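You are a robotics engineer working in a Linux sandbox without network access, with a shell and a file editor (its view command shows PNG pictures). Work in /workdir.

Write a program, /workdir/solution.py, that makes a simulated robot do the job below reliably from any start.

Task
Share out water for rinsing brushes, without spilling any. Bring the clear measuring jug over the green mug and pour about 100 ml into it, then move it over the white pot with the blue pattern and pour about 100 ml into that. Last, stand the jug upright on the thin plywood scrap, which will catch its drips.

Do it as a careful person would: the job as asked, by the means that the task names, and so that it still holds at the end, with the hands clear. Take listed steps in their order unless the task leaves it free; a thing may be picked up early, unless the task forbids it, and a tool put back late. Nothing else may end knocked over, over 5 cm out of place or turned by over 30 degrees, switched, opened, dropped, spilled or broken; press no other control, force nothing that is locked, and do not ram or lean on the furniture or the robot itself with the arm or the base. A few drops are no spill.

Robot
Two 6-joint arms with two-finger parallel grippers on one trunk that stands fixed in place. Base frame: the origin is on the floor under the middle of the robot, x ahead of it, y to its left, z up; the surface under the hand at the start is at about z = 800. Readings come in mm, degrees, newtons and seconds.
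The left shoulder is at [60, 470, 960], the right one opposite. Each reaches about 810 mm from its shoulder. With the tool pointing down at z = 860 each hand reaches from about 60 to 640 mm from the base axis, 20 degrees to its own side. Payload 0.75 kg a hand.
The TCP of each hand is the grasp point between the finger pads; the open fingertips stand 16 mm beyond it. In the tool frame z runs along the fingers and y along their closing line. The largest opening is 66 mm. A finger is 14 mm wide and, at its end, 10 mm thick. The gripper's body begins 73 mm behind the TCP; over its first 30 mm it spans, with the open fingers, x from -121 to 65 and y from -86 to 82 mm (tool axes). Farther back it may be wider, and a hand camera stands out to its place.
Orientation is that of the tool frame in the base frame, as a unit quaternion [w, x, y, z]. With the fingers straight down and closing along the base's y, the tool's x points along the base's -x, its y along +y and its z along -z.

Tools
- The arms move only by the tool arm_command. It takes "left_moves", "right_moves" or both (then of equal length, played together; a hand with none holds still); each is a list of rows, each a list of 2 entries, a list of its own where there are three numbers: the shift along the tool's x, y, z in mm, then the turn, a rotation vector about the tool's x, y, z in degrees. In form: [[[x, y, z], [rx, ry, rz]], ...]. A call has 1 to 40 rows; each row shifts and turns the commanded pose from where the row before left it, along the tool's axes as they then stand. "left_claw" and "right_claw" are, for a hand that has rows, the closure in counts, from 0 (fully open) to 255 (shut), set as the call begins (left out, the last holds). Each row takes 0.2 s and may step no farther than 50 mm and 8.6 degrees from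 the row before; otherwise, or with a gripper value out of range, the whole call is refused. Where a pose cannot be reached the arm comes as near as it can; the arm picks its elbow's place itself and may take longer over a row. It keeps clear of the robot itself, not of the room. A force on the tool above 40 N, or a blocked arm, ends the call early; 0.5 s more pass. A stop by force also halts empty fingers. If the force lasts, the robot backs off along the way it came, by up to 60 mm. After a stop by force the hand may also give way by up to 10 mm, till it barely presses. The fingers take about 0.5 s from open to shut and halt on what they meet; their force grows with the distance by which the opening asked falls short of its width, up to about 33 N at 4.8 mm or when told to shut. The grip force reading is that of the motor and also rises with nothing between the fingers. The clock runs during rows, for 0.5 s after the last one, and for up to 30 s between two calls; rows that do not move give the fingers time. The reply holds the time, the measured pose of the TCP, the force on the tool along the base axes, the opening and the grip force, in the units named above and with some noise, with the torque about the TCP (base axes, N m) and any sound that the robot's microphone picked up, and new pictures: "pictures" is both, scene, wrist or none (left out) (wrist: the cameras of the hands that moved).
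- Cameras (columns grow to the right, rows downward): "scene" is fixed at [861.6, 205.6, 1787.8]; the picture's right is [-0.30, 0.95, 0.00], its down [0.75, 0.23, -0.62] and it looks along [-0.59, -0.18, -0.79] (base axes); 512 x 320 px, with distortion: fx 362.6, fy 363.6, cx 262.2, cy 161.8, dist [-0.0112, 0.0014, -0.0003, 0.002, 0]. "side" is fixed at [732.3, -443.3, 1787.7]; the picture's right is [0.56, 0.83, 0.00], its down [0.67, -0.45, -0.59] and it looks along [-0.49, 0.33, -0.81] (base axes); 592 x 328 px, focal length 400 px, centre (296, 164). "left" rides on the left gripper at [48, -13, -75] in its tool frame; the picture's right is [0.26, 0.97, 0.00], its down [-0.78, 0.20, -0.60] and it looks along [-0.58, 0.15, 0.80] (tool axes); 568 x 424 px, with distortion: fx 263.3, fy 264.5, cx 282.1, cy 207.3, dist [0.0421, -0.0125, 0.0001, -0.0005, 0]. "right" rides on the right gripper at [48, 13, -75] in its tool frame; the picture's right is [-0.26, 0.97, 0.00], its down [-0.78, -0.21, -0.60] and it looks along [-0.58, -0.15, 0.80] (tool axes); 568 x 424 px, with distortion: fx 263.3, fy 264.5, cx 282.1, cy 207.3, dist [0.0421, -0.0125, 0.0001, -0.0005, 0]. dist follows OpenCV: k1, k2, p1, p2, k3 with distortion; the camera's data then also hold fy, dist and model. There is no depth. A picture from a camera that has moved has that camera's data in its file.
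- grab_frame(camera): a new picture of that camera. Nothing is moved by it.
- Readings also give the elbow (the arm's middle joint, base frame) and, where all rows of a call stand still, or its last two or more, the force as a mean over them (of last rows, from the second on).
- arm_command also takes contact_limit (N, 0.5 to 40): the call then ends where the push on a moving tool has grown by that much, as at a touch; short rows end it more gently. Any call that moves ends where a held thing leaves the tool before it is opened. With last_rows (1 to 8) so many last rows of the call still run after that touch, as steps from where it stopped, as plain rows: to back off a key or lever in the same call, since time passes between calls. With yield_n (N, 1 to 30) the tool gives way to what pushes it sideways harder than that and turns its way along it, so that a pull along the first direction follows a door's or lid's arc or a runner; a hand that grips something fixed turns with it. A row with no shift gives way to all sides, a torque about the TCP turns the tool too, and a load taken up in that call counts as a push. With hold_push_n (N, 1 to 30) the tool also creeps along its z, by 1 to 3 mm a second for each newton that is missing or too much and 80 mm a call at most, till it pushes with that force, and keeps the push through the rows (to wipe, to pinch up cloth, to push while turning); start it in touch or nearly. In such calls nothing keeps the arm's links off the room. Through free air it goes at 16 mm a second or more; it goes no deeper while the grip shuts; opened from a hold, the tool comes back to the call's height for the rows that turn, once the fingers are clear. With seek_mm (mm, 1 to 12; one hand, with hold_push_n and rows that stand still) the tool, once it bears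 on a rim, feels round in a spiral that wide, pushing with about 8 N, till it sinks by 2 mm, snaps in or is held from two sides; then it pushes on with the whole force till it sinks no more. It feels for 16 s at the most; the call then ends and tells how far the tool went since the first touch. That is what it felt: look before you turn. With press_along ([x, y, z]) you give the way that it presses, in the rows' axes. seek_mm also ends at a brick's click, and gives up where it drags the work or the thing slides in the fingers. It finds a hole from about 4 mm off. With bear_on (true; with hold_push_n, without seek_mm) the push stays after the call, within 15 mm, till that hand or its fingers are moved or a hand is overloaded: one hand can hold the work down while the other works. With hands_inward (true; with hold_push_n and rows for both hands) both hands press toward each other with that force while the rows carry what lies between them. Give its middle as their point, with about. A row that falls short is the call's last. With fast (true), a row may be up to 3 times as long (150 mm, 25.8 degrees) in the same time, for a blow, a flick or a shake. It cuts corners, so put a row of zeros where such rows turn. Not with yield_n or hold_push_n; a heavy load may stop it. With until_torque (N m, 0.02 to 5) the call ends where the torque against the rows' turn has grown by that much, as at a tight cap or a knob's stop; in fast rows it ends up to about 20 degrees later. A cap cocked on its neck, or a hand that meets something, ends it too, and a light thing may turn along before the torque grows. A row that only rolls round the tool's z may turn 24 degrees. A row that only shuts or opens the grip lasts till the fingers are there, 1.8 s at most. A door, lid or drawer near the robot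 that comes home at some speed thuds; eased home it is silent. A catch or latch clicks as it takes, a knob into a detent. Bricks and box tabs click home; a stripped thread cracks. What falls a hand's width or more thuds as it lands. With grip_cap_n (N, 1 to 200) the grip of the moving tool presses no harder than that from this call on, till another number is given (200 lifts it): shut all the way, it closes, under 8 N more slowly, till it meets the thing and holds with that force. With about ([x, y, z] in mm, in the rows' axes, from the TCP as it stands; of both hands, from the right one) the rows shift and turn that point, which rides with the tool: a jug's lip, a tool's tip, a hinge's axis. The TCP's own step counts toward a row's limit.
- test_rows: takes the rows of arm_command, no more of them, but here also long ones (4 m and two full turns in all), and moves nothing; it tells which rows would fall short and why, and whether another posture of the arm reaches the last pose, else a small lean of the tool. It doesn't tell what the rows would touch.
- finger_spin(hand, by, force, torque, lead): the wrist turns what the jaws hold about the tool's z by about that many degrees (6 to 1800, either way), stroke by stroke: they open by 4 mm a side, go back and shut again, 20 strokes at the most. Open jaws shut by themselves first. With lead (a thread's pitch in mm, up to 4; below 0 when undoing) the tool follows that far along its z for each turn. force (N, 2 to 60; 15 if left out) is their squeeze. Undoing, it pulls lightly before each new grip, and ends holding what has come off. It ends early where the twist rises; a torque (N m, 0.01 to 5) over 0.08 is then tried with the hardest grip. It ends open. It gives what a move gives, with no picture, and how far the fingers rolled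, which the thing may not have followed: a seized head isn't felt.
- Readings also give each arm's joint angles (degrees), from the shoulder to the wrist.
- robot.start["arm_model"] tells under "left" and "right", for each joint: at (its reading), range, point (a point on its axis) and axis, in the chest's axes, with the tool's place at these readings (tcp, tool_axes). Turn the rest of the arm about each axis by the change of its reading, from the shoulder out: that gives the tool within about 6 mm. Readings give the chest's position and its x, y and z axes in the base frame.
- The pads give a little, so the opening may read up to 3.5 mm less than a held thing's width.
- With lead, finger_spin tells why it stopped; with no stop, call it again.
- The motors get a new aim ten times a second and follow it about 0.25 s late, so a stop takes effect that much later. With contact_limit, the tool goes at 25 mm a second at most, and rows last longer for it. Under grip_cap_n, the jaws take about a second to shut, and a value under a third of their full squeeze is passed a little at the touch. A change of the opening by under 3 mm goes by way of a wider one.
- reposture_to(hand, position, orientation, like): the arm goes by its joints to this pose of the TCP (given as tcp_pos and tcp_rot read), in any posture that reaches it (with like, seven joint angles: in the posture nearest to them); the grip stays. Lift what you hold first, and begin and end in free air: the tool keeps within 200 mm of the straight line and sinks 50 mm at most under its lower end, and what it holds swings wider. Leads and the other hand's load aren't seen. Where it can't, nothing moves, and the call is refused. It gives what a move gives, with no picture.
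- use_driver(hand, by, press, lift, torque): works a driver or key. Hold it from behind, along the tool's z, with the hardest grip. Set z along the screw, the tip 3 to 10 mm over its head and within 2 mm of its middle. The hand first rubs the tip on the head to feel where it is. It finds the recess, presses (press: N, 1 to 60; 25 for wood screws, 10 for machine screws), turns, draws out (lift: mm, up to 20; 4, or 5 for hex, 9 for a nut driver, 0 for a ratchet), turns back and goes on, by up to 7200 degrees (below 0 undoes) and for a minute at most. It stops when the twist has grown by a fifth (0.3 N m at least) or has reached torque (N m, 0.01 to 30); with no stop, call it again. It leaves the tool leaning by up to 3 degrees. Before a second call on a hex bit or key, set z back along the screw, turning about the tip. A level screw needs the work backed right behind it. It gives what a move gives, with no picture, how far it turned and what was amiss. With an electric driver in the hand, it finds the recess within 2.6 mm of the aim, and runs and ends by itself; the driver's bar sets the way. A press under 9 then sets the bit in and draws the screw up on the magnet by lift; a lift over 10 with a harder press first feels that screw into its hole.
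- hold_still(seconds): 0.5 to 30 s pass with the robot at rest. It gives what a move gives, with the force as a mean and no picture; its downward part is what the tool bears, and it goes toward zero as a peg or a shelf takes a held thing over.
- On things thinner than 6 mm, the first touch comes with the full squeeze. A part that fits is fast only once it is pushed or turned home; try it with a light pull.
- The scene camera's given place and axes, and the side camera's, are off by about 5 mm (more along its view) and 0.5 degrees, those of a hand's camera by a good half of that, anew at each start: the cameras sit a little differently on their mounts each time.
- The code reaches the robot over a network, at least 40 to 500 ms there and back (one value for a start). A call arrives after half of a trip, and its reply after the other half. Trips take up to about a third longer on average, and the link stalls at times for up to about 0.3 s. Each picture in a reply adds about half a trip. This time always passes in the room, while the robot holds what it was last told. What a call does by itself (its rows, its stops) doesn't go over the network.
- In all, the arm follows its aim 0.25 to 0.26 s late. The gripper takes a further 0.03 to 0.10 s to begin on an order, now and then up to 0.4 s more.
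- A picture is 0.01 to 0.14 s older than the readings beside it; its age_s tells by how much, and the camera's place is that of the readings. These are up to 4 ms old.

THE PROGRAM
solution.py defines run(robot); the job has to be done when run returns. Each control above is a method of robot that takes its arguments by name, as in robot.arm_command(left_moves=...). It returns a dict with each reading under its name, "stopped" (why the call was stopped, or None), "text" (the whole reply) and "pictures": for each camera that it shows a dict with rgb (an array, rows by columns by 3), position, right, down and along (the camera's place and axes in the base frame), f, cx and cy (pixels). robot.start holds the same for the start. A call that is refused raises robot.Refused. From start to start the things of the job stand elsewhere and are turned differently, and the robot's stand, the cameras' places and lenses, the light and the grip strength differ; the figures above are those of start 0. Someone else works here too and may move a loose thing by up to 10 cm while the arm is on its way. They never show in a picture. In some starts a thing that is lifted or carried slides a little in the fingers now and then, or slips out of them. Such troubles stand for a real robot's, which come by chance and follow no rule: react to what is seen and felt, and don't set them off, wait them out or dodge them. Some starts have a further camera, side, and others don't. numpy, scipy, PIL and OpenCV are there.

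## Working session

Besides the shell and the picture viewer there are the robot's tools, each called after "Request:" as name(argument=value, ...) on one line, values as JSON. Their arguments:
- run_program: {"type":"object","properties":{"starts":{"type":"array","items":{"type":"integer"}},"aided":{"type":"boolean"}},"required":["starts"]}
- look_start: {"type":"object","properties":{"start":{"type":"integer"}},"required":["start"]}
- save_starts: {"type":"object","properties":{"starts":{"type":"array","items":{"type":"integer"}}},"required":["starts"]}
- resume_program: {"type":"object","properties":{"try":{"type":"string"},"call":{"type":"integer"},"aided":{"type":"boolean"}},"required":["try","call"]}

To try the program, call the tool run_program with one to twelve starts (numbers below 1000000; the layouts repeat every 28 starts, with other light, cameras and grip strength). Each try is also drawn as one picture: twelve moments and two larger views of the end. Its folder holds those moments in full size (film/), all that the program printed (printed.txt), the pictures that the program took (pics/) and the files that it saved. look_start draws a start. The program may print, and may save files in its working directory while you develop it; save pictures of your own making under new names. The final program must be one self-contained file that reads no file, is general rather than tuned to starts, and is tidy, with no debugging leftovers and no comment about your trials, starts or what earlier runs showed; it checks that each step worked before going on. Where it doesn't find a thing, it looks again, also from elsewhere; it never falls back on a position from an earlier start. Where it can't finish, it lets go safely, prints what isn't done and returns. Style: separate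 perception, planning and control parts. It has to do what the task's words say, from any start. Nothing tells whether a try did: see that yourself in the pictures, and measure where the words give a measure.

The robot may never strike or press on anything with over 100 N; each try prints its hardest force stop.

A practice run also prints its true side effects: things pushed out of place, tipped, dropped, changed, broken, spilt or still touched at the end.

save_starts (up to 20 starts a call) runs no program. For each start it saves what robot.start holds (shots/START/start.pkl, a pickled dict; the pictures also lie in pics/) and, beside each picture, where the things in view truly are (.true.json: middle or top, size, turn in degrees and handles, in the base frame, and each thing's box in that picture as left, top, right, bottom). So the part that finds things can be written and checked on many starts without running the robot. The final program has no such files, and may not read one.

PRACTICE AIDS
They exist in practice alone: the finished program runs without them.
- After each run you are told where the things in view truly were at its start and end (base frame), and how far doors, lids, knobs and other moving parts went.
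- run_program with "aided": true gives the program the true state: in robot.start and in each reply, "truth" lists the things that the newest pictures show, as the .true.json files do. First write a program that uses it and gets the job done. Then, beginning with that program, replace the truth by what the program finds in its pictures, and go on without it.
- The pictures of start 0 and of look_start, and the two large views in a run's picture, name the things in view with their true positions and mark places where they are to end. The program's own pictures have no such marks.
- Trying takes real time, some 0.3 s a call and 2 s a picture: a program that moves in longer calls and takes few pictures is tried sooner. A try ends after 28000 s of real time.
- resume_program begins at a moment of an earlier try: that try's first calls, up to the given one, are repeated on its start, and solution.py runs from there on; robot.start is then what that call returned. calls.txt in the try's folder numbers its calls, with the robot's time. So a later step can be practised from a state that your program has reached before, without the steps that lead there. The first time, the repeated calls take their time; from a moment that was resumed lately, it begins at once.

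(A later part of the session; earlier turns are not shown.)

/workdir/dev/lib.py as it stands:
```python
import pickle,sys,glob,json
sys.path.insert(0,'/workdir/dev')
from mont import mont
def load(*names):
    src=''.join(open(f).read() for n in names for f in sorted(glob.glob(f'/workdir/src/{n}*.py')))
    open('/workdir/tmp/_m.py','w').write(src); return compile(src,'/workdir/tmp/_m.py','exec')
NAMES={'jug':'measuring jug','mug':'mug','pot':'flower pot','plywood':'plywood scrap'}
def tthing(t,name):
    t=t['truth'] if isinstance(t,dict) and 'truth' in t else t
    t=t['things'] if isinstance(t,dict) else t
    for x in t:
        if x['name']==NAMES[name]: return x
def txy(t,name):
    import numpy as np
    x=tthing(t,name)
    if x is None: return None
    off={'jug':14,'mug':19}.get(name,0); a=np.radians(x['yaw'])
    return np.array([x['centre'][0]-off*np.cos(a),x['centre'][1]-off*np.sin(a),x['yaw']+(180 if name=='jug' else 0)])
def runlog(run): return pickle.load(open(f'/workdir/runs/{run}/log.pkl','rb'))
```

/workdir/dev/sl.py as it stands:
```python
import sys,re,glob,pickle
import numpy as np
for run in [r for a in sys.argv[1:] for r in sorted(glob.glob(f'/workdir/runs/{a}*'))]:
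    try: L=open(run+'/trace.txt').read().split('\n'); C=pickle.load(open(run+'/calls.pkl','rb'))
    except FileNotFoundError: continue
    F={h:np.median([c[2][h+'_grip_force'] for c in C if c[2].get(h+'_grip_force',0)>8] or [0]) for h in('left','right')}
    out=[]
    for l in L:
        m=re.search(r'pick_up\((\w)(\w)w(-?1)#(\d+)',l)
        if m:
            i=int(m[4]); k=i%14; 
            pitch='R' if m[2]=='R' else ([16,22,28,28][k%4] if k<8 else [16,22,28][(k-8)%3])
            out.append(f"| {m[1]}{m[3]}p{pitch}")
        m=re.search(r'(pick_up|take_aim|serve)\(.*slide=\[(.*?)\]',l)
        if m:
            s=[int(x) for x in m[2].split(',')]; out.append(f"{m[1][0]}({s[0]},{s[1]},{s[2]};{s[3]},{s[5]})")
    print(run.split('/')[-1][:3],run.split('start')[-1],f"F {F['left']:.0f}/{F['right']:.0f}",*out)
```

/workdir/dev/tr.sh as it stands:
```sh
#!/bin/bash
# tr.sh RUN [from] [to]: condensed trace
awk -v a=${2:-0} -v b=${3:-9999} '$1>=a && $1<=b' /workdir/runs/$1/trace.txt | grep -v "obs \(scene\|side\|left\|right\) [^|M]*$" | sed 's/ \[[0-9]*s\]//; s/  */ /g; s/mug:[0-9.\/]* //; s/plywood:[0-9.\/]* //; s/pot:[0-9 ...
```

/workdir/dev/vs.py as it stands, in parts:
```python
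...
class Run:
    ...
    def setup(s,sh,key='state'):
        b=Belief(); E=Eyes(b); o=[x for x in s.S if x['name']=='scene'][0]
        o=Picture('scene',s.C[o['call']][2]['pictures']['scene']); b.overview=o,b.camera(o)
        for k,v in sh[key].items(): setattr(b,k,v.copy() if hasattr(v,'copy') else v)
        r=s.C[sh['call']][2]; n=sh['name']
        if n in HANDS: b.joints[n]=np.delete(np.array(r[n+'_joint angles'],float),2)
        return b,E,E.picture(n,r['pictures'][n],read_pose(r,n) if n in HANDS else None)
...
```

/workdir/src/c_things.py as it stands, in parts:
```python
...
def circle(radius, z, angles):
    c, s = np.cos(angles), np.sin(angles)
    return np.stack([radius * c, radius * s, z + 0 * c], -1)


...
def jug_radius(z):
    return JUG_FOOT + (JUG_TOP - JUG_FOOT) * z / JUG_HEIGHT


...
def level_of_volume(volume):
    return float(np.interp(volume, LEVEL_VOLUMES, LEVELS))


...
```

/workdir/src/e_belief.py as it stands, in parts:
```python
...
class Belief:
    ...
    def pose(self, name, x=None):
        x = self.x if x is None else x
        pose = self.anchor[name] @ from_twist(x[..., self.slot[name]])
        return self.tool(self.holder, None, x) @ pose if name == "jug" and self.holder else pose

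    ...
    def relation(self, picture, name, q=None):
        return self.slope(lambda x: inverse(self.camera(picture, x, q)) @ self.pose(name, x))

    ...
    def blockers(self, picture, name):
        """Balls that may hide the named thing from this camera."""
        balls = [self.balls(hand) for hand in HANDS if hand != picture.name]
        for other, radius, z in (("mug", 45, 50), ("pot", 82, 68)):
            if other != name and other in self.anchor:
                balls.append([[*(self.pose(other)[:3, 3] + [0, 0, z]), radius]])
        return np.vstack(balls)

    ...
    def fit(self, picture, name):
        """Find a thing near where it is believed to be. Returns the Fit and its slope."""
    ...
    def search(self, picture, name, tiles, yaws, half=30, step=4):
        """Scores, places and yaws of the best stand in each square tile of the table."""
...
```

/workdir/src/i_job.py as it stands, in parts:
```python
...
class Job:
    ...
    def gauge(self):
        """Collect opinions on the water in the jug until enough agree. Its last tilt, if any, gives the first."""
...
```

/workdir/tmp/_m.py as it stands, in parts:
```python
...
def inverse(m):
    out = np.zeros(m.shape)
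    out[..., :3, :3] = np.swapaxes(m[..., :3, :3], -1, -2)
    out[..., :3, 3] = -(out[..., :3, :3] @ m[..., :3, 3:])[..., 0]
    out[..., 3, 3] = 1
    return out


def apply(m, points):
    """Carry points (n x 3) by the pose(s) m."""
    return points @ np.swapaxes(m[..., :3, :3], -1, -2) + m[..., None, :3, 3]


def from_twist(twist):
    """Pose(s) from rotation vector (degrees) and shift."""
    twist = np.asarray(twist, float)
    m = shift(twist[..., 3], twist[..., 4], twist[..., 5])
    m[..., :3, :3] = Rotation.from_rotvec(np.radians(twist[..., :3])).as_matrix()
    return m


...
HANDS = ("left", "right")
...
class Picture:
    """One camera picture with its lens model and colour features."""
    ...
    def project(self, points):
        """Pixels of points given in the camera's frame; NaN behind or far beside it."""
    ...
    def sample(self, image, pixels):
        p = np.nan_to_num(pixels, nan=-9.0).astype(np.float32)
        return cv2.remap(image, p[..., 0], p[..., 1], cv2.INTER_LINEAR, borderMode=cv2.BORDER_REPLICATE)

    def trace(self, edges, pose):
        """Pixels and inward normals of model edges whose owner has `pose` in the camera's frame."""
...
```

Request:
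run_program(starts=[101,102,103,104,105,106,107,108,109,110,111])

```text
start 101: the program ran to its end; ended at 346 s after 134 calls; force stops 0; side effects: none; picture: runs/040_start101/film.png
truly, at the start (base frame, mm): measuring jug middle [342.0, -110.0, 872.0], turned 161.0 degrees; mug middle [447.0, 44.0, 847.0], turned 167.0 degrees; flower pot middle [440.0, -403.0, 863.0], turned 9.0 degrees; plywood scrap middle [364.0, 222.0, 803.0], turned -174.0 degrees
truly, at the end (base frame, mm): measuring jug middle [350.0, 221.0, 878.0], turned 180.0 degrees; mug middle [447.0, 44.0, 847.0], turned 167.0 degrees; flower pot middle [440.0, -403.0, 863.0], turned 9.0 degrees; plywood scrap middle [364.0, 222.0, 803.0], turned -174.0 degrees; spray bottle trigger middle [556.0, 752.0, 1025.0], turned to -0.0 degrees (shut 0.0, open 20.0)
truly, parts that move: spray bottle trigger turns from 0 (shut) to 20 (open) degrees: -0 at the start, -0 to -0 on the way, -0 at the end; measuring tape hook slides from 0 (shut) to 50 (open) mm: 50 at the start, 50 to 50 on the way, 50 at the end; measuring tape slides from 0 (shut) to 50 (open) mm: 50 at the start, 44 to 50 on the way, 50 at the end
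The mug has had about 103 ml.
The pot has had about 95 ml.
The jug stands on the plywood.
DBG t 346.0 calls 135 cpu 34

start 102: the program ran to its end; ended at 615 s after 233 calls; force stops 0; side effects: none; picture: runs/040_start102/film.png
truly, at the start (base frame, mm): measuring jug middle [370.0, -91.0, 872.0], turned -82.0 degrees; mug middle [486.0, 133.0, 847.0], turned 161.0 degrees; flower pot middle [338.0, -432.0, 863.0], turned 71.0 degrees; plywood scrap middle [322.0, 118.0, 803.0], turned -80.0 degrees; spray bottle trigger middle [583.0, 732.0, 1025.0], turned to -0.0 degrees (shut 0.0, open 20.0); sponge middle [600.0, 521.0, 816.0]; sanding block middle [600.0, 416.0, 815.0], turned -172.0 degrees; spray bottle middle [590.0, 695.0, 935.0], turned -80.0 degrees
truly, at the end (base frame, mm): measuring jug middle [311.0, 126.0, 878.0], turned 134.0 degrees; mug middle [486.0, 133.0, 847.0], turned 161.0 degrees; flower pot middle [338.0, -432.0, 863.0], turned 71.0 degrees; plywood scrap middle [322.0, 118.0, 803.0], turned -79.0 degrees
truly, parts that move: spray bottle trigger turns from 0 (shut) to 20 (open) degrees: -0 at the start, -0 to -0 on the way, -0 at the end; measuring tape hook slides from 0 (shut) to 50 (open) mm: 50 at the start, 50 to 50 on the way, 50 at the end; measuring tape slides from 0 (shut) to 50 (open) mm: 50 at the start, 44 to 50 on the way, 44 at the end
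The mug has had about 93 ml.
The pot has had about 91 ml.
The jug stands on the plywood.
DBG t 614.5 calls 234 cpu 52

start 103: the program ran to its end; ended at 472 s after 197 calls; force stops 0; side effects: none; picture: runs/040_start103/film.png
truly, at the start (base frame, mm): measuring jug middle [329.0, -145.0, 872.0], turned -118.0 degrees; mug middle [520.0, 56.0, 847.0], turned 58.0 degrees; flower pot middle [432.0, -378.0, 863.0], turned -139.0 degrees; plywood scrap middle [337.0, 65.0, 803.0], turned 170.0 degrees; spray bottle trigger middle [557.0, 701.0, 1025.0], turned to -0.0 degrees (shut 0.0, open 20.0); spray bottle middle [564.0, 665.0, 935.0], turned -80.0 degrees; sponge middle [574.0, 490.0, 816.0]; sanding block middle [574.0, 385.0, 815.0], turned -172.0 degrees
truly, at the end (base frame, mm): measuring jug middle [335.0, 56.0, 878.0], turned -104.0 degrees; mug middle [520.0, 56.0, 847.0], turned 58.0 degrees; flower pot middle [432.0, -378.0, 863.0], turned -139.0 degrees; plywood scrap middle [337.0, 65.0, 803.0], turned 170.0 degrees; spray bottle trigger middle [557.0, 701.0, 1025.0], turned to -0.0 degrees (shut 0.0, open 20.0)
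truly, parts that move: spray bottle trigger turns from 0 (shut) to 20 (open) degrees: -0 at the start, -0 to -0 on the way, -0 at the end; measuring tape hook slides from 0 (shut) to 50 (open) mm: 50 at the start, 50 to 50 on the way, 50 at the end; measuring tape slides from 0 (shut) to 50 (open) mm: 50 at the start, 44 to 50 on the way, 50 at the end; tape release button slides from 0 (shut) to 3 (open) mm: -0 at the start, -0 to -0 on the way, -0 at the end
Trying again, because the jug has slid too far in the fingers.
The mug has had about 96 ml.
The pot has had about 99 ml.
The jug stands on the plywood.
DBG t 472.4 calls 198 cpu 44

start 104: the program ran to its end; ended at 340 s after 137 calls; force stops 0; side effects: none; picture: runs/040_start104/film.png
truly, at the start (base frame, mm): measuring jug middle [428.0, -203.0, 872.0], turned 155.0 degrees; mug middle [493.0, 28.0, 847.0], turned 140.0 degrees; flower pot middle [376.0, -465.0, 863.0], turned -158.0 degrees; plywood scrap middle [354.0, 265.0, 803.0], turned -45.0 degrees
truly, at the end (base frame, mm): measuring jug middle [342.0, 260.0, 878.0], turned -165.0 degrees; mug middle [493.0, 28.0, 847.0], turned 140.0 degrees; flower pot middle [376.0, -465.0, 863.0], turned -158.0 degrees; plywood scrap middle [354.0, 265.0, 803.0], turned -45.0 degrees
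truly, parts that move: measuring tape hook slides from 0 (shut) to 50 (open) mm: 50 at the start, 50 to 50 on the way, 50 at the end; measuring tape slides from 0 (shut) to 50 (open) mm: 50 at the start, 44 to 50 on the way, 50 at the end; tape release button slides from 0 (shut) to 3 (open) mm: -0 at the start, -0 to -0 on the way, -0 at the end; spray bottle trigger turns from 0 (shut) to 20 (open) degrees: -0 at the start, -0 to -0 on the way, -0 at the end
The mug has had about 103 ml.
The pot has had about 102 ml.
The jug stands on the plywood.
DBG t 340.1 calls 138 cpu 34

start 105: the program ran to its end; ended at 529 s after 191 calls; force stops 0; side effects: none; picture: runs/040_start105/film.png
truly, at the start (base frame, mm): measuring jug middle [437.0, -132.0, 872.0], turned -143.0 degrees; mug middle [449.0, 128.0, 847.0], turned 169.0 degrees; flower pot middle [422.0, -367.0, 863.0], turned 138.0 degrees; plywood scrap middle [302.0, 170.0, 803.0], turned -90.0 degrees
truly, at the end (base frame, mm): measuring jug middle [307.0, 158.0, 878.0], turned -60.0 degrees; mug middle [449.0, 128.0, 847.0], turned 169.0 degrees; flower pot middle [422.0, -367.0, 863.0], turned 138.0 degrees; plywood scrap middle [302.0, 170.0, 803.0], turned -90.0 degrees
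truly, parts that move: measuring tape slides from 0 (shut) to 50 (open) mm: 50 at the start, 44 to 50 on the way, 50 at the end; measuring tape hook slides from 0 (shut) to 50 (open) mm: 50 at the start, 50 to 50 on the way, 50 at the end
Trying again, because the jug cannot be tipped over the mug as it is held now.
The mug has had about 89 ml.
The pot has had about 103 ml.
The jug stands on the plywood.
DBG t 528.4 calls 192 cpu 45

start 106: the program ran to its end; ended at 633 s after 255 calls; force stops 0; side effects: none; picture: runs/040_start106/film.png
truly, at the start (base frame, mm): measuring jug middle [447.0, -25.0, 872.0], turned -87.0 degrees; mug middle [561.0, 159.0, 847.0], turned -50.0 degrees; flower pot middle [483.0, -238.0, 863.0], turned 76.0 degrees; plywood scrap middle [384.0, 277.0, 803.0], turned 98.0 degrees
truly, at the end (base frame, mm): measuring jug middle [399.0, 276.0, 878.0], turned -15.0 degrees; mug middle [561.0, 159.0, 847.0], turned -50.0 degrees; flower pot middle [483.0, -238.0, 863.0], turned 75.0 degrees; plywood scrap middle [384.0, 277.0, 803.0], turned 98.0 degrees
truly, parts that move: measuring tape slides from 0 (shut) to 50 (open) mm: 50 at the start, 44 to 50 on the way, 44 at the end; measuring tape hook slides from 0 (shut) to 50 (open) mm: 50 at the start, 50 to 50 on the way, 50 at the end
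The mug has had about 98 ml.
The pot has had about 109 ml.
The jug stands on the plywood.
DBG t 633.0 calls 256 cpu 52

start 107: the program ran to its end; ended at 440 s after 180 calls; force stops 0; side effects: none; picture: runs/040_start107/film.png
truly, at the start (base frame, mm): measuring jug middle [454.0, -208.0, 872.0], turned 3.0 degrees; mug middle [385.0, 26.0, 847.0], turned -180.0 degrees; flower pot middle [432.0, -460.0, 863.0], turned 78.0 degrees; plywood scrap middle [435.0, 193.0, 803.0], turned 108.0 degrees; spray bottle trigger middle [612.0, 702.0, 1025.0], turned to -0.0 degrees (shut 0.0, open 20.0)
truly, at the end (base frame, mm): measuring jug middle [419.0, 192.0, 878.0], turned 180.0 degrees; mug middle [385.0, 26.0, 847.0], turned -180.0 degrees; flower pot middle [432.0, -460.0, 863.0], turned 78.0 degrees; plywood scrap middle [435.0, 193.0, 803.0], turned 108.0 degrees
truly, parts that move: spray bottle trigger turns from 0 (shut) to 20 (open) degrees: -0 at the start, -0 to -0 on the way, -0 at the end; measuring tape hook slides from 0 (shut) to 50 (open) mm: 50 at the start, 50 to 50 on the way, 50 at the end; measuring tape slides from 0 (shut) to 50 (open) mm: 50 at the start, 0 to 50 on the way, 0 at the end; tape release button slides from 0 (shut) to 3 (open) mm: -0 at the start, -0 to -0 on the way, -0 at the end
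The mug has had about 93 ml.
The pot has had about 98 ml.
The jug stands on the plywood.
DBG t 440.1 calls 181 cpu 38

start 108: the program ran to its end; ended at 489 s after 180 calls; force stops 0; side effects: none; picture: runs/040_start108/film.png
truly, at the start (base frame, mm): measuring jug middle [449.0, -110.0, 872.0], turned -78.0 degrees; mug middle [341.0, 105.0, 847.0], turned -105.0 degrees; flower pot middle [498.0, -326.0, 863.0], turned -165.0 degrees; plywood scrap middle [382.0, 259.0, 803.0], turned 176.0 degrees
truly, at the end (base frame, mm): measuring jug middle [368.0, 260.0, 878.0], turned 166.0 degrees; mug middle [341.0, 105.0, 847.0], turned -105.0 degrees; flower pot middle [498.0, -326.0, 863.0], turned -165.0 degrees; plywood scrap middle [382.0, 259.0, 803.0], turned 176.0 degrees
truly, parts that move: measuring tape hook slides from 0 (shut) to 50 (open) mm: 50 at the start, 50 to 50 on the way, 50 at the end; measuring tape slides from 0 (shut) to 50 (open) mm: 50 at the start, 50 to 50 on the way, 50 at the end
The mug has had about 94 ml.
The pot has had about 98 ml.
The jug stands on the plywood.
DBG t 488.7 calls 181 cpu 38

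start 109: the program ran to its end; ended at 343 s after 128 calls; force stops 0; side effects: none; picture: runs/040_start109/film.png
truly, at the start (base frame, mm): measuring jug middle [327.0, -202.0, 872.0], turned -45.0 degrees; mug middle [507.0, -27.0, 847.0], turned -22.0 degrees; flower pot middle [509.0, -446.0, 863.0], turned -153.0 degrees; plywood scrap middle [431.0, 144.0, 803.0], turned 174.0 degrees; spray bottle trigger middle [583.0, 670.0, 1025.0], turned to -0.0 degrees (shut 0.0, open 20.0); spray bottle middle [590.0, 634.0, 935.0], turned -80.0 degrees
truly, at the end (base frame, mm): measuring jug middle [429.0, 133.0, 878.0], turned -90.0 degrees; mug middle [507.0, -27.0, 847.0], turned -22.0 degrees; flower pot middle [509.0, -446.0, 863.0], turned -153.0 degrees; plywood scrap middle [431.0, 144.0, 803.0], turned 174.0 degrees
truly, parts that move: spray bottle trigger turns from 0 (shut) to 20 (open) degrees: -0 at the start, -0 to -0 on the way, -0 at the end; measuring tape hook slides from 0 (shut) to 50 (open) mm: 50 at the start, 50 to 50 on the way, 50 at the end; measuring tape slides from 0 (shut) to 50 (open) mm: 50 at the start, 44 to 50 on the way, 50 at the end
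The mug has had about 103 ml.
The pot has had about 99 ml.
The jug stands on the plywood.
DBG t 342.9 calls 129 cpu 33

start 110: the program ran to its end; ended at 738 s after 306 calls; force stops 0; side effects: none; picture: runs/040_start110/film.png
truly, at the start (base frame, mm): measuring jug middle [422.0, -138.0, 872.0], turned 79.0 degrees; mug middle [527.0, 74.0, 847.0], turned -126.0 degrees; flower pot middle [456.0, -379.0, 863.0], turned -47.0 degrees; plywood scrap middle [355.0, 170.0, 803.0], turned -90.0 degrees
truly, at the end (base frame, mm): measuring jug middle [337.0, 165.0, 878.0], turned -165.0 degrees; mug middle [527.0, 74.0, 847.0], turned -126.0 degrees; flower pot middle [456.0, -379.0, 863.0], turned -47.0 degrees; plywood scrap middle [355.0, 170.0, 803.0], turned -90.0 degrees
truly, parts that move: measuring tape hook slides from 0 (shut) to 50 (open) mm: 50 at the start, 50 to 50 on the way, 50 at the end; measuring tape slides from 0 (shut) to 50 (open) mm: 50 at the start, 44 to 50 on the way, 50 at the end
The mug has had about 98 ml.
The pot has had about 101 ml.
The jug stands on the plywood.
DBG t 737.6 calls 307 cpu 61

start 111: the program ran to its end; ended at 443 s after 181 calls; force stops 0; side effects: none; picture: runs/040_start111/film.png
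truly, at the start (base frame, mm): measuring jug middle [453.0, -163.0, 872.0], turned 171.0 degrees; mug middle [487.0, 28.0, 847.0], turned 125.0 degrees; flower pot middle [517.0, -397.0, 863.0], turned 81.0 degrees; plywood scrap middle [305.0, 80.0, 803.0], turned 100.0 degrees
truly, at the end (base frame, mm): measuring jug middle [293.0, 76.0, 878.0], turned -150.0 degrees; mug middle [487.0, 28.0, 847.0], turned 125.0 degrees; flower pot middle [486.0, -344.0, 863.0], turned 81.0 degrees; plywood scrap middle [305.0, 80.0, 803.0], turned 100.0 degrees
truly, parts that move: measuring tape hook slides from 0 (shut) to 50 (open) mm: 50 at the start, 50 to 50 on the way, 50 at the end; measuring tape slides from 0 (shut) to 50 (open) mm: 50 at the start, 44 to 50 on the way, 50 at the end; spray bottle trigger turns from 0 (shut) to 20 (open) degrees: -0 at the start, -0 to -0 on the way, -0 at the end; tape release button slides from 0 (shut) to 3 (open) mm: -0 at the start, -0 to -0 on the way, -0 at the end
The mug has had about 105 ml.
The pot has had about 102 ml.
The jug stands on the plywood.
DBG t 442.7 calls 182 cpu 51
```

```bash
cd /workdir; for s in 110 105; do echo == $s; grep -E "next_leg|!!|pour\(|gauge" runs/040_start$s/trace.txt | sed 's/ \[[0-9]*s\]//; s/  */ /g; s/\[\[.*\]\],//' | cut -c1-170; done; echo == 111; dev/tr.sh 040_start111 | grep -E "next_leg|MISSED pot|serve|pour\(|find" | cut -c1-150; cd dev; python - <<'E'
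from vs import *
R=Run('040_start111'); last=None
for sh in R.S:
    if sh['kind']=='obs' and 'pot' in sh['after']['anchor']:
        b,E,p=R.setup(sh,'after'); xy=b.pose('pot')[:2,3]
        if last is None or math.dist(xy,last)>15: print(sh['call'],sh['name'],xy.round(),sh['seen'].get('pot'))
        if 'pot' in sh['seen']: ls=sh['call']
        last=xy
for run in ('040_start107','040_start104'):
    C=pickle.load(open(f'/workdir/runs/{run}/calls.pkl','rb'))
    P=np.array([[c[2][h+'_tcp_pos'] for h in HANDS] for c in C if 'left_tcp_pos' in c[2]]).reshape(-1,3)
    print(run,'max x',P[P[:,0].argmax()],'max x below 1000:',P[P[:,2]<1000][:,0].max())
E
python am.py 040
```

```text
== 110
 18 t= 48 gauge() vol=290 poured={'mug': 0, 'pot': 0}
 28 t= 71 next_leg([mug,pot],None,f) -> Leg(rHw1#27,[],[420, -85, 800, 0],spot)
 52 t= 120 next_leg([mug,pot],rHw1#held-nopour,f) -> Leg(rHw1#held-nopour,[],[420, -85, 800, 0],spot)
 72 t= 179 next_leg([mug,pot],None,f) -> Leg(lHw-1#2,['mug'],[450, -85, 800, 0],spot)
 96 t= 233 next_leg([mug,pot],lHw-1#held-nopour,f) -> Leg(lHw-1#held-nopour,[],[420, -85, 800, 0],spot)
 116 t= 285 next_leg([mug,pot],None,f) -> Leg(lHw-1#2,['mug'],[450, -85, 800, 0],spot)
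 142 t= 339 next_leg([mug,pot],lHw-1#held-nopour,f) -> Leg(lHw-1#held-nopour,[],[420, -85, 800, 0],spot)
 162 t= 388 next_leg([mug,pot],None,f) -> Leg(lHw-1#2,['mug'],[450, -85, 800, 0],spot)
 189 t= 443 next_leg([mug,pot],lHw-1#held,f) -> Leg(lHw-1#held,['mug'],[450, -85, 800, 0],spot)
 194 t= 457 pour(mug,10,-0.3) -> 64.9 vol=194 poured={'mug': 97, 'pot': 0}
 214 t= 500 gauge() vol=193 poured={'mug': 98, 'pot': 0}
 215 t= 501 next_leg([pot],lHw-1#held,f) -> Leg(lHw-1#held,[],[450, -85, 800, 0],spot)
 236 t= 557 next_leg([pot],None,f) -> Leg(rHw1#27,['pot'],[355, 168, 806, 15],plywood)
 257 t= 596 next_leg([pot],rHw1#held,f) -> Leg(rHw1#held,['pot'],[355, 168, 806, 15],plywood)
 263 t= 613 pour(pot,340,-0.3) -> 73.1 vol=92 poured={'mug': 98, 'pot': 101}
 283 t= 656 gauge() vol=92 poured={'mug': 98, 'pot': 101}
 287 t= 674 next_leg([],rHw1#held,f) -> Leg(rHw1#held,[],[355, 168, 806, 15],plywood)
== 105
 18 t= 49 gauge() vol=301 poured={'mug': 0, 'pot': 0}
 32 t= 88 next_leg([mug,pot],None,f) -> Leg(rHw1#22,['mug', 'pot'],[306, 168, 806, 120],plywood)
 53 t= 134 next_leg([mug,pot],rHw1#held,f) -> Leg(rHw1#held,['mug', 'pot'],[307, 168, 806, 120],plywood)
 53 t= 134 serve(mug) !! Trouble: the jug cannot be tipped over the mug as it is held now slide=[3, 2, 4, -8, 1, 1] w=9.6
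 58 t= 150 next_leg([mug,pot],rHw1#held,f) -> Leg(rHw1#held,[],[450, -85, 800, 75],spot)
 82 t= 215 next_leg([mug,pot],None,f) -> Leg(rHw-1#14,['mug', 'pot'],[308, 168, 806, 120],plywood)
 106 t= 272 next_leg([mug,pot],rHw-1#held,f) -> Leg(rHw-1#held,['mug', 'pot'],[308, 168, 806, 120],plywood)
 111 t= 286 pour(mug,110,-0.3) -> 63.9 vol=207 poured={'mug': 93, 'pot': 0}
 131 t= 332 gauge() vol=212 poured={'mug': 89, 'pot': 0}
 138 t= 356 next_leg([pot],rHw-1#held,f) -> Leg(rHw-1#held,['pot'],[308, 168, 806, 120],plywood)
 145 t= 386 pour(pot,140,-0.3) -> 71.4 vol=110 poured={'mug': 89, 'pot': 101}
 165 t= 432 gauge() vol=109 poured={'mug': 89, 'pot': 103}
 169 t= 454 next_leg([],rHw-1#held,f) -> Leg(rHw-1#held,[],[308, 168, 806, 120],plywood)
== 111
 31 t= 80 next_leg([mug,pot],[[469.0,-165.5]],None,f) -> Leg(rHw1#27,['mug', 'pot'],[306, 83, 806, 30],plywood)
 40 t= 101 next_leg([mug,pot],[[469.3,-165.1]],None,f) -> Leg(rRw1#37-nopour,[],[420, -130, 800, -75],spot)
 62 t= 141 next_leg([mug,pot],[[469.6,-164.8]],rRw1#held-nopour,f) -> Leg(rRw1#held-nopour,[],[420, -130, 800, -75],spot)
 81 t= 188 next_leg([mug,pot],[[469.6,-164.8]],None,f) -> Leg(rHw1#27,['mug', 'pot'],[307, 83, 806, 30],plywood)
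 103 t= 235 next_leg([mug,pot],[[469.6,-164.8],[420.5,-127.8]],rHw1#held,f) -> Leg(rHw1#held,['mug', 'pot'],[307, 82, 806, 30],plywood)
 103 t= 235 serve(mug) slide=[0, -1, -4, 4, 1, -6] w=9.2
 109 t= 255 pour(mug,0,-0.3) -> 64.7 vol=196 poured={'mug': 104, 'pot': 0}
 130 t= 302 next_leg([pot],[[469.6,-164.8],[420.5,-127.8]],rHw1#held,f) -> Leg(rHw1#held,['pot'],[307, 83, 806, 30],plywood)
 130 t= 302 serve(pot) slide=[-1, -1, -4, 3, -1, -6] w=9.4
 136 t= 320 pour(pot,340,-0.3) -> 72.2 vol=101 poured={'mug': 105, 'pot': 94}
 161 t= 381 next_leg([],[[469.6,-164.8],[420.5,-127.8]],rHw1#held,f) -> Leg(rHw1#held,[],[308, 83, 806, 30],plywood)
7 scene [ 519. -402.] (0.97, 64)
37 scene [ 487. -345.] (0.94, 75)
040_start107 max x [ 616.7  281.2 1088.4] max x below 1000: 541.0
040_start104 max x [ 583.5 -482.1 1214.7] max x below 1000: 464.1
040_start101 [304, 288, 308, 306] | mug 64.2 [] cap 208 [194] | pot 71.9 [] cap 108 [103]
040_start102 [308, 304, 304, 308] | mug 63.8 [] cap 214 [218] | pot 70.8 [] cap 121 [145, 128]
040_start103 [306, 304, 306, 304] | mug 64.2 [] cap 208 [216] | pot 71.6 [] cap 111 [112]
040_start104 [298, 270, 266, 268, 268] | mug 67.0 [] cap 169 [165] | pot 76.0 [] cap 65 [63]
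040_start105 [276, 288, 304, 304, 306] | mug 63.9 [] cap 212 [216] | pot 71.4 [] cap 114 [107]
040_start106 [306, 306, 304, 304] | mug 63.9 [] cap 212 [208] | pot 71.4 [] cap 114 [86]
040_start107 [296, 286, 296, 296] | mug 64.6 [] cap 202 [204] | pot 72.1 [] cap 106 [103]
040_start108 [308, 306, 317, 306] | mug 63.4 [] cap 219 [216] | pot 70.9 [] cap 119 [118]
040_start109 [304, 306, 306, 306] | mug 63.6 [] cap 217 [194] | pot 72.0 [] cap 107 [105]
040_start110 [292, 294, 284, 292] | mug 64.9 [] cap 198 [192] | pot 73.1 [] cap 95 [91]
040_start111 [310, 292, 296] | mug 64.7 [] cap 200 [194] | pot 72.2 [] cap 104 [86]
first 11 believed-true 0.0 0.0 gauge-cap -3.7 8.3 corr nan
second 11 believed-true 0.0 0.0 gauge-cap -4.7 10.5 corr nan
numpy/lib/_function_base_impl.py:3065: RuntimeWarning: invalid value encountered in divide
  c /= stddev[:, None]
numpy/lib/_function_base_impl.py:3066: RuntimeWarning: invalid value encountered in divide
  c /= stddev[None, :]
```

View /workdir/runs/040_start107/film.png

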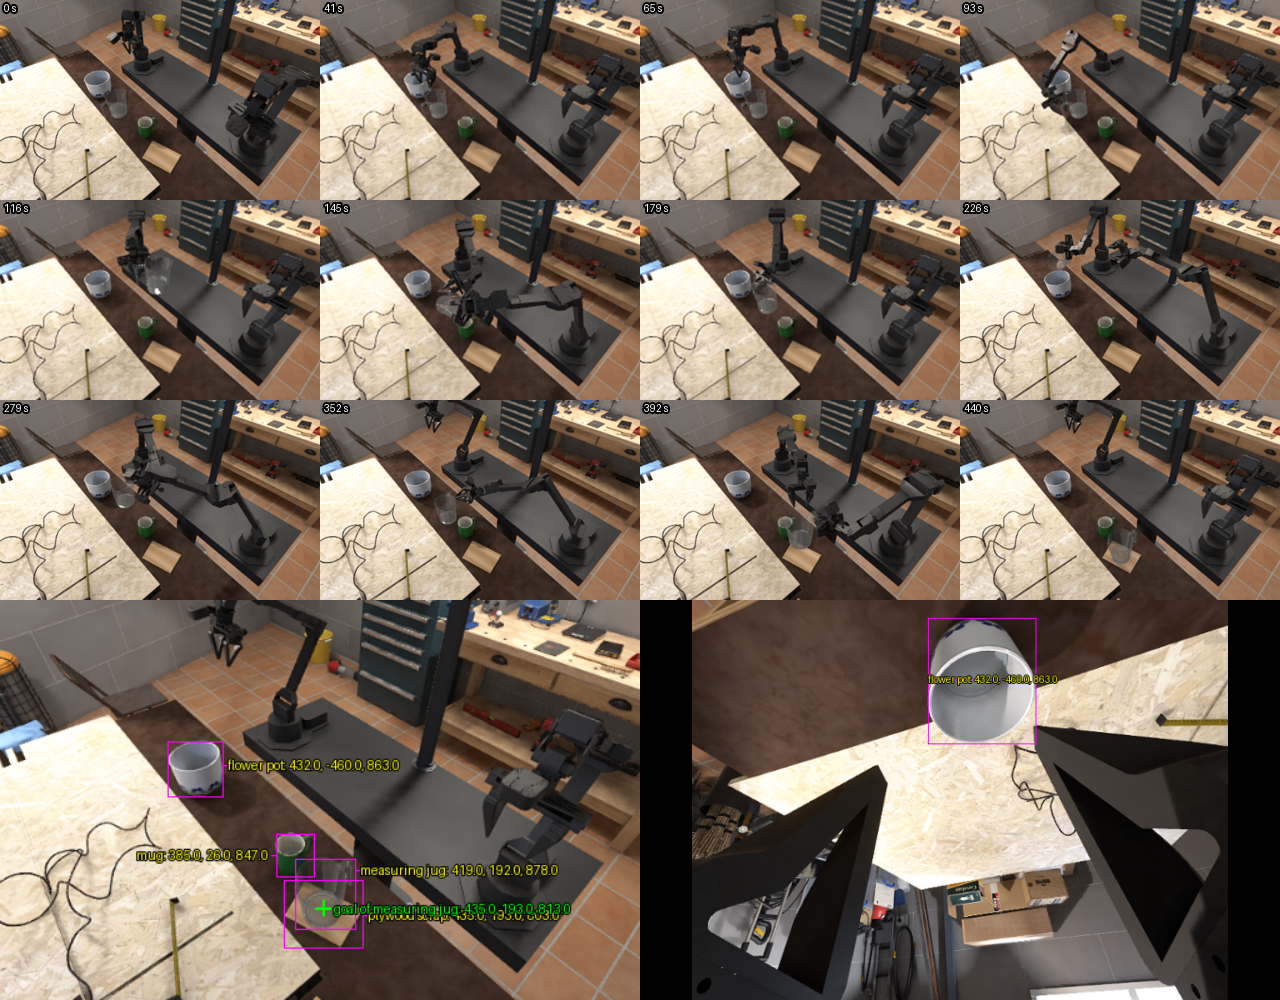

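```bash
cd /workdir/dev; python sl.py 040; grep -E "water" ../runs/040_start104/trace.txt; cat wl.py; C=$(grep -E "water [0-9]" ../runs/040_start104/trace.txt | awk '{printf "040_start104:%s ",$1}'); python wl.py $C
```

```text
040 101 F 0/33 | r-1p22 p(1,1,-2;0,2) s(0,0,-3;2,-1) t(0,0,-3;1,-1) s(0,1,-3;1,0) t(0,1,-3;0,0)
040 102 F 26/26 | r1p28 p(-3,-1,2;-1,0) | l1p28 p(-2,0,3;2,-1) s(-1,-1,3;1,-2) t(-1,-1,3;1,-3) | r-1p28 p(1,0,-3;0,-2) s(1,0,-3;1,-4) t(1,0,-3;1,-4)
040 103 F 0/33 | r1p28 p(0,-2,4;-2,-3) s(-3,-4,2;-19,-12) t(-3,-4,2;-19,-12) | r1p22 p(0,0,3;2,2) s(1,-1,4;-4,0) t(1,0,4;-2,2) s(2,-1,4;-4,-2) t(2,0,4;-3,-1)
040 104 F 0/33 | r-1p22 p(2,1,-4;1,1) s(1,1,-3;2,-1) t(2,1,-3;2,0) s(2,0,-2;0,0) t(1,0,-3;0,1)
040 105 F 0/33 | r1p16 p(2,1,4;-2,0) s(3,2,4;-8,1) | r-1p16 p(0,-1,4;-2,0) s(2,-1,3;-3,-1) t(0,-1,3;-3,1) s(2,2,3;-6,-1) t(2,0,4;-2,1)
040 106 F 33/33 | r1p28 p(-1,-1,2;0,-1) | l1p28 p(-1,-1,3;0,-2) s(2,1,5;-10,-14) t(1,1,4;-11,-12) | r1p28 p(2,0,-3;1,-2) s(3,-3,-1;-8,-7) t(3,-2,-2;-7,-7) | l1p28 p(2,-1,-2;-3,-3)
040 107 F 33/33 | r1p28 p(-1,-2,2;-1,-2) s(0,-1,3;2,-6) t(-1,-1,3;2,-5) s(0,-1,3;1,-6) t(0,-1,3;1,-4) | l-1p22 p(0,0,3;-1,1)
040 108 F 33/33 | r1p28 p(-1,0,2;0,-2) s(-1,-1,3;2,-4) t(-1,0,3;1,-4) s(0,-1,3;2,-4) t(0,0,4;3,-3) | l1p28 p(-1,0,2;0,-1)
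040 109 F 0/32 | r-1p22 p(0,0,2;3,1) s(0,0,3;-11,-1) t(0,0,3;0,1) s(1,-1,4;-15,-8) t(1,0,3;-11,-4)
040 110 F 33/33 | r1p28 p(-1,-7,-6;-15,-17) | l-1p28 p(-3,-12,5;-17,-10) | l-1p28 p(-3,-2,4;-17,-10) | l-1p28 p(-1,0,3;0,-1) s(0,-2,3;-10,-5) t(-1,-1,3;-6,-3) | r1p28 p(2,0,-2;0,-2) s(3,-3,-2;-5,-5) t(3,-3,-1;-3,-4)
040 111 F 0/33 | r1p28 | r1pR p(0,0,-1;-1,2) | r1p28 p(1,0,-4;3,-3) s(0,-1,-4;4,-6) t(0,0,-3;3,-5) s(-1,-1,-4;3,-6) t(-1,-1,-3;2,-6)
  19           water 298
  22           water 270
  24           water 266
  26           water 268
  28           water 268
  83             water 165
 114             water 63
# wl.py RUN:call ... : zoom on the water, plain and with the gauged level; prints the score peaks
from vs import *
ims=[];ims2=[]
for a in sys.argv[1:]:
    run,c=a.split(':'); R=Run(glob.glob(f'/workdir/runs/{run}')[0].split('/')[-1]); sh=[x for x in R.S if x['call']==int(c) and x['kind']=='level'][-1]; b,E,p=R.setup(sh)
    pose=b.relation(p,'jug')[0]; d=np.linalg.norm(pose[:3,3]); z=max(1,min(6,420/(140*p.focal[0]/d)))
    f=b.fit(p,'jug')[0]; pose=pose@from_twist(f.twist); eye=inverse(pose)[:3,3]
    im=cv2.resize(p.rgb[...,::-1],None,fx=z,fy=z,interpolation=cv2.INTER_CUBIC); im2=im.copy()
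    def dots(P,col):
        for px in p.project(apply(pose,P)): cv2.circle(im2,tuple(np.rint((px+.5)*z-.5).astype(int).tolist()),1,col,-1)
    dots(water_edges(level_of_volume(sh['volume']),b.pose('jug')[2,:3])[:,:3],(255,0,255)); dots(jug_edges(eye,False)[:,:3],(0,255,255))
    c0=p.project(apply(pose,np.array([[0,0,25.],[0,0,60]])))*z; ang=np.degrees(np.arctan2(*(c0[1]-c0[0])))
    M=cv2.getRotationMatrix2D(tuple(c0[0].tolist()),180-ang,1); M[:,2]+=np.array([215,190])-c0[0]
    a1,a2=(cv2.warpAffine(i,M,(430,340)) for i in(im,im2)); cv2.putText(a1,f"{a[-12:]} {sh['volume']:.0f} el{np.degrees(np.arctan2(eye[2]-25,np.hypot(*eye[:2]))):.0f} d{d:.0f}",(5,20),0,.6,(0,255,0),2); ims.append(a1); ims2.append(a2)
n=3; out=[]
for k in range(0,len(ims),n):
    pad=[0*ims[0]]*(n-len(ims[k:k+n])); out+=ims[k:k+n]+pad+ims2[k:k+n]+pad
grid(out,n)
```

View /workdir/tmp/a.png

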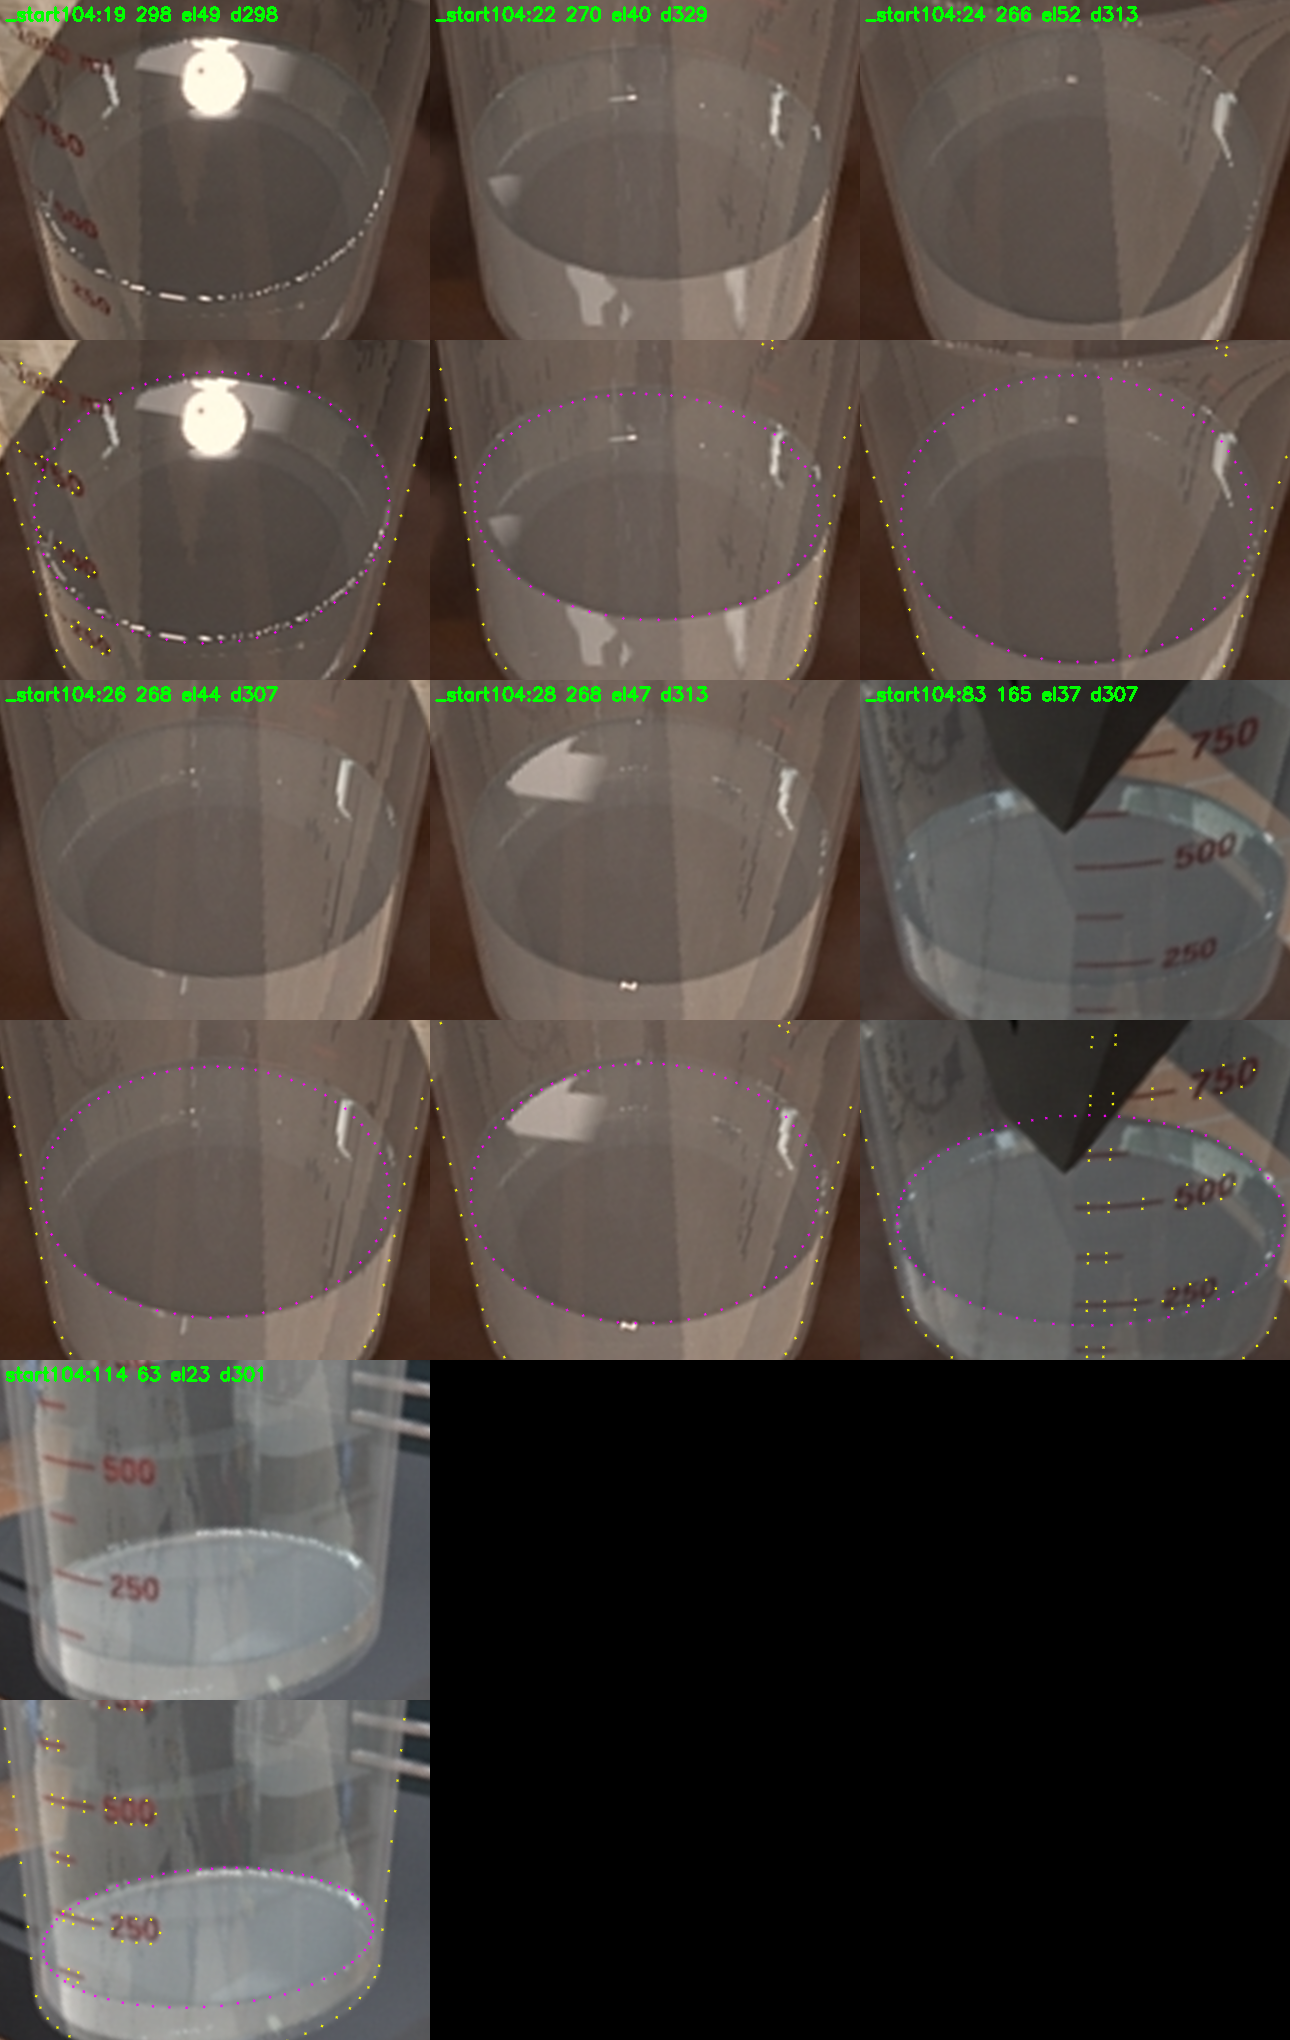

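```bash
cd /workdir/dev; cat vs.py | head -50; cat > g1.py <<'E'
# collect all gauge pictures with the fitted jug pose
from vs import *
D=[]
for run in [r for a in sys.argv[1:] for r in sorted(glob.glob(f'/workdir/runs/{a}*'))]:
    name=run.split('/')[-1]
    try: R=Run(name)
    except FileNotFoundError: continue
    L=open(run+'/trace.txt').read().split('\n'); pours=[(int(l.split()[0]),float(re.search(r'-> ([\d.]+)',l)[1])) for l in L if re.search(r' pour\(.*-> [\d.]+',l)]
    for sh in R.S:
        if sh['kind']!='level': continue
        b,E,p=R.setup(sh); f=b.fit(p,'jug')[0]
        if f.share<.55 or f.expected<54: continue
        move=from_twist(f.twist); pose,world=b.relation(p,'jug')[0]@move,b.pose('jug')@move
        done=[t for c,t in pours if c<sh['call']]
        D.append(dict(run=name,call=sh['call'],pose=pose,world=world,vol=sh['volume'],tilt=done[-1] if done else None,held=bool(b.holder),share=f.share,exp=f.expected,info=f.information,state=sh['state']))
pickle.dump(D,open('/workdir/tmp/gauge.pkl','wb')); print(len(D),sum(d['tilt'] is None for d in D))
E
sed -i '2i import re' g1.py; time python g1.py 034 035 037 038 040
```

```text
# vs.py RUN [calls...] : list shots, or draw them with the believed edges
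from lib import *
exec(load('a','b','c','d_','e_','f_','g_','h_'))
np.set_printoptions(suppress=True,linewidth=200,precision=1)
class Run:
    def __init__(s,run):
        s.C=pickle.load(open(f'/workdir/runs/{run}/calls.pkl','rb')); s.S=pickle.load(open(f'/workdir/runs/{run}/shots.pkl','rb'))
    def setup(s,sh,key='state'):
        b=Belief(); E=Eyes(b); o=[x for x in s.S if x['name']=='scene'][0]
        o=Picture('scene',s.C[o['call']][2]['pictures']['scene']); b.overview=o,b.camera(o)
        for k,v in sh[key].items(): setattr(b,k,v.copy() if hasattr(v,'copy') else v)
        r=s.C[sh['call']][2]; n=sh['name']
        if n in HANDS: b.joints[n]=np.delete(np.array(r[n+'_joint angles'],float),2)
        return b,E,E.picture(n,r['pictures'][n],read_pose(r,n) if n in HANDS else None)
def draw(b,p,level=None,z=1,crop=None,dots=True):
    im=cv2.resize(p.rgb[...,::-1],None,fx=z,fy=z,interpolation=cv2.INTER_CUBIC).copy()
    for n in b.anchor:
        pose=b.relation(p,n)[0]
        for col,e in [((0,255,255),None)]+([((255,0,255),water_edges(level,b.pose(n)[2,:3])[::3])] if n=='jug' and level else []):
            v=b.view(p,n,pose,b.pose(n),b.blockers(p,n),e)
            for px,c in zip(v.pixels,v.contrast):
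                if dots: cv2.circle(im,tuple(np.rint((px+.5)*z-.5).astype(int).tolist()),0 if z<2 else 1,col if c>.6 else (0,0,255) if e is None else col,-1)
    if crop:
        c=p.project(apply(b.relation(p,'jug')[0],np.array([[0,0,60.]])))[0]*z; im=cv2.getRectSubPix(im,(crop,crop),tuple(c.tolist()))
    return im
def grid(ims,n,path='/workdir/tmp/a.png'):
    h=max(i.shape[0] for i in ims); w=max(i.shape[1] for i in ims); ims=[cv2.copyMakeBorder(i,0,h-i.shape[0],0,w-i.shape[1],0) for i in ims]; ims+=[0*ims[0]]*(-len(ims)%n)
    cv2.imwrite(path,np.vstack([np.hstack(ims[k:k+n]) for k in range(0,len(ims),n)]))
if __name__=='__main__':
    R=Run(sys.argv[1])
    if len(sys.argv)==2:
        for sh in R.S: print(sh['call'],sh['name'],*((sh['focus'],sh['seen']) if sh['kind']=='obs' else ('LEVEL',sh.get('volume'))))
    else:
        ims=[]
        for c in map(int,sys.argv[2:]):
            sh=[x for x in R.S if x['call']==c][-1]; b,E,p=R.setup(sh,'after' if 'after' in sh else 'state'); im=draw(b,p,sh.get('volume') and level_of_volume(sh['volume']))
            cv2.putText(im,str(c),(5,20),0,.7,(0,255,0),2); ims.append(im)
        grid(ims,2 if len(ims)<5 else 3)
286 187
real	0m49.654s
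user	0m46.683s
sys	0m2.329s
```

```bash
cd /workdir/dev; cat > g2.py <<'E'
from vs import *
D=pickle.load(open('/workdir/tmp/gauge.pkl','rb')); runs={}
for d in D:
    if d['run'] not in runs: runs={d['run']:Run(d['run'])}
    R=runs[d['run']]; sh=[x for x in R.S if x['kind']=='level' and x['call']==d['call']][-1]; b,E,p=R.setup(sh)
    d['pic']=dict(name=p.name,data=R.C[d['call']][2]['pictures'][p.name],open=p.open); d['blockers']=b.blockers(p,'jug')
pickle.dump(D,open('/workdir/tmp/gauge2.pkl','wb'))
E
python g2.py; cat > g3.py <<'E'
from vs import *
D=[d for d in pickle.load(open('/workdir/tmp/gauge2.pkl','rb')) if d['tilt'] is None]
print('level300',level_of_volume(300))
L=np.arange(30,58,.25); rows=[]
for d in D:
    p=Picture(d['pic']['name'],d['pic']['data']); pose=d['pose']; eye=inverse(pose)[:3,3]; az=math.atan2(eye[1],eye[0]); el=np.degrees(np.arctan2(eye[2]-43,np.hypot(*eye[:2])))
    g=p.rgb.astype(np.float32).mean(2); prof=[]
    for c in (0,np.pi):
        a=az+c+np.linspace(-.5,.5,31); z=L[:,None]+0*a; P=circle(jug_radius(z)-3,z,a+0*z); px=p.project(apply(pose,P.reshape(-1,3))).reshape(len(L),-1,2)
        v=p.sample(g,px); v=np.median(v-np.median(v,0),1); prof.append(v/max(np.abs(v).max(),3))
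    rows.append((el,prof,d))
rows.sort(key=lambda r:r[0]); H=6
im=[]
for el,prof,d in rows:
    s=[np.repeat(np.repeat(np.clip(128+120*v,0,255)[None],H,0),4,1) for v in prof]
    r=cv2.cvtColor(np.hstack([s[0],np.zeros((H,10)),s[1]]).astype(np.uint8),cv2.COLOR_GRAY2BGR)
    if d['vol']:
        x=int((level_of_volume(d['vol'])-30)*16)
        if 0<=x<448: r[2:4,x-1:x+1]=r[2:4,458+x-1:458+x+1]=(0,0,255)
    im.append(r)
im=np.vstack(im); x=int((level_of_volume(300)-30)*16); im[::2,x]=im[::2,458+x]=(0,255,0)
for i in range(0,len(rows),12): cv2.putText(im,f'{rows[i][0]:.0f}',(0,i*H+12),0,.5,(0,255,255),1)
cv2.imwrite('/workdir/tmp/a.png',im)
E
python g3.py
```

```text
level300 43.528448008910075
```

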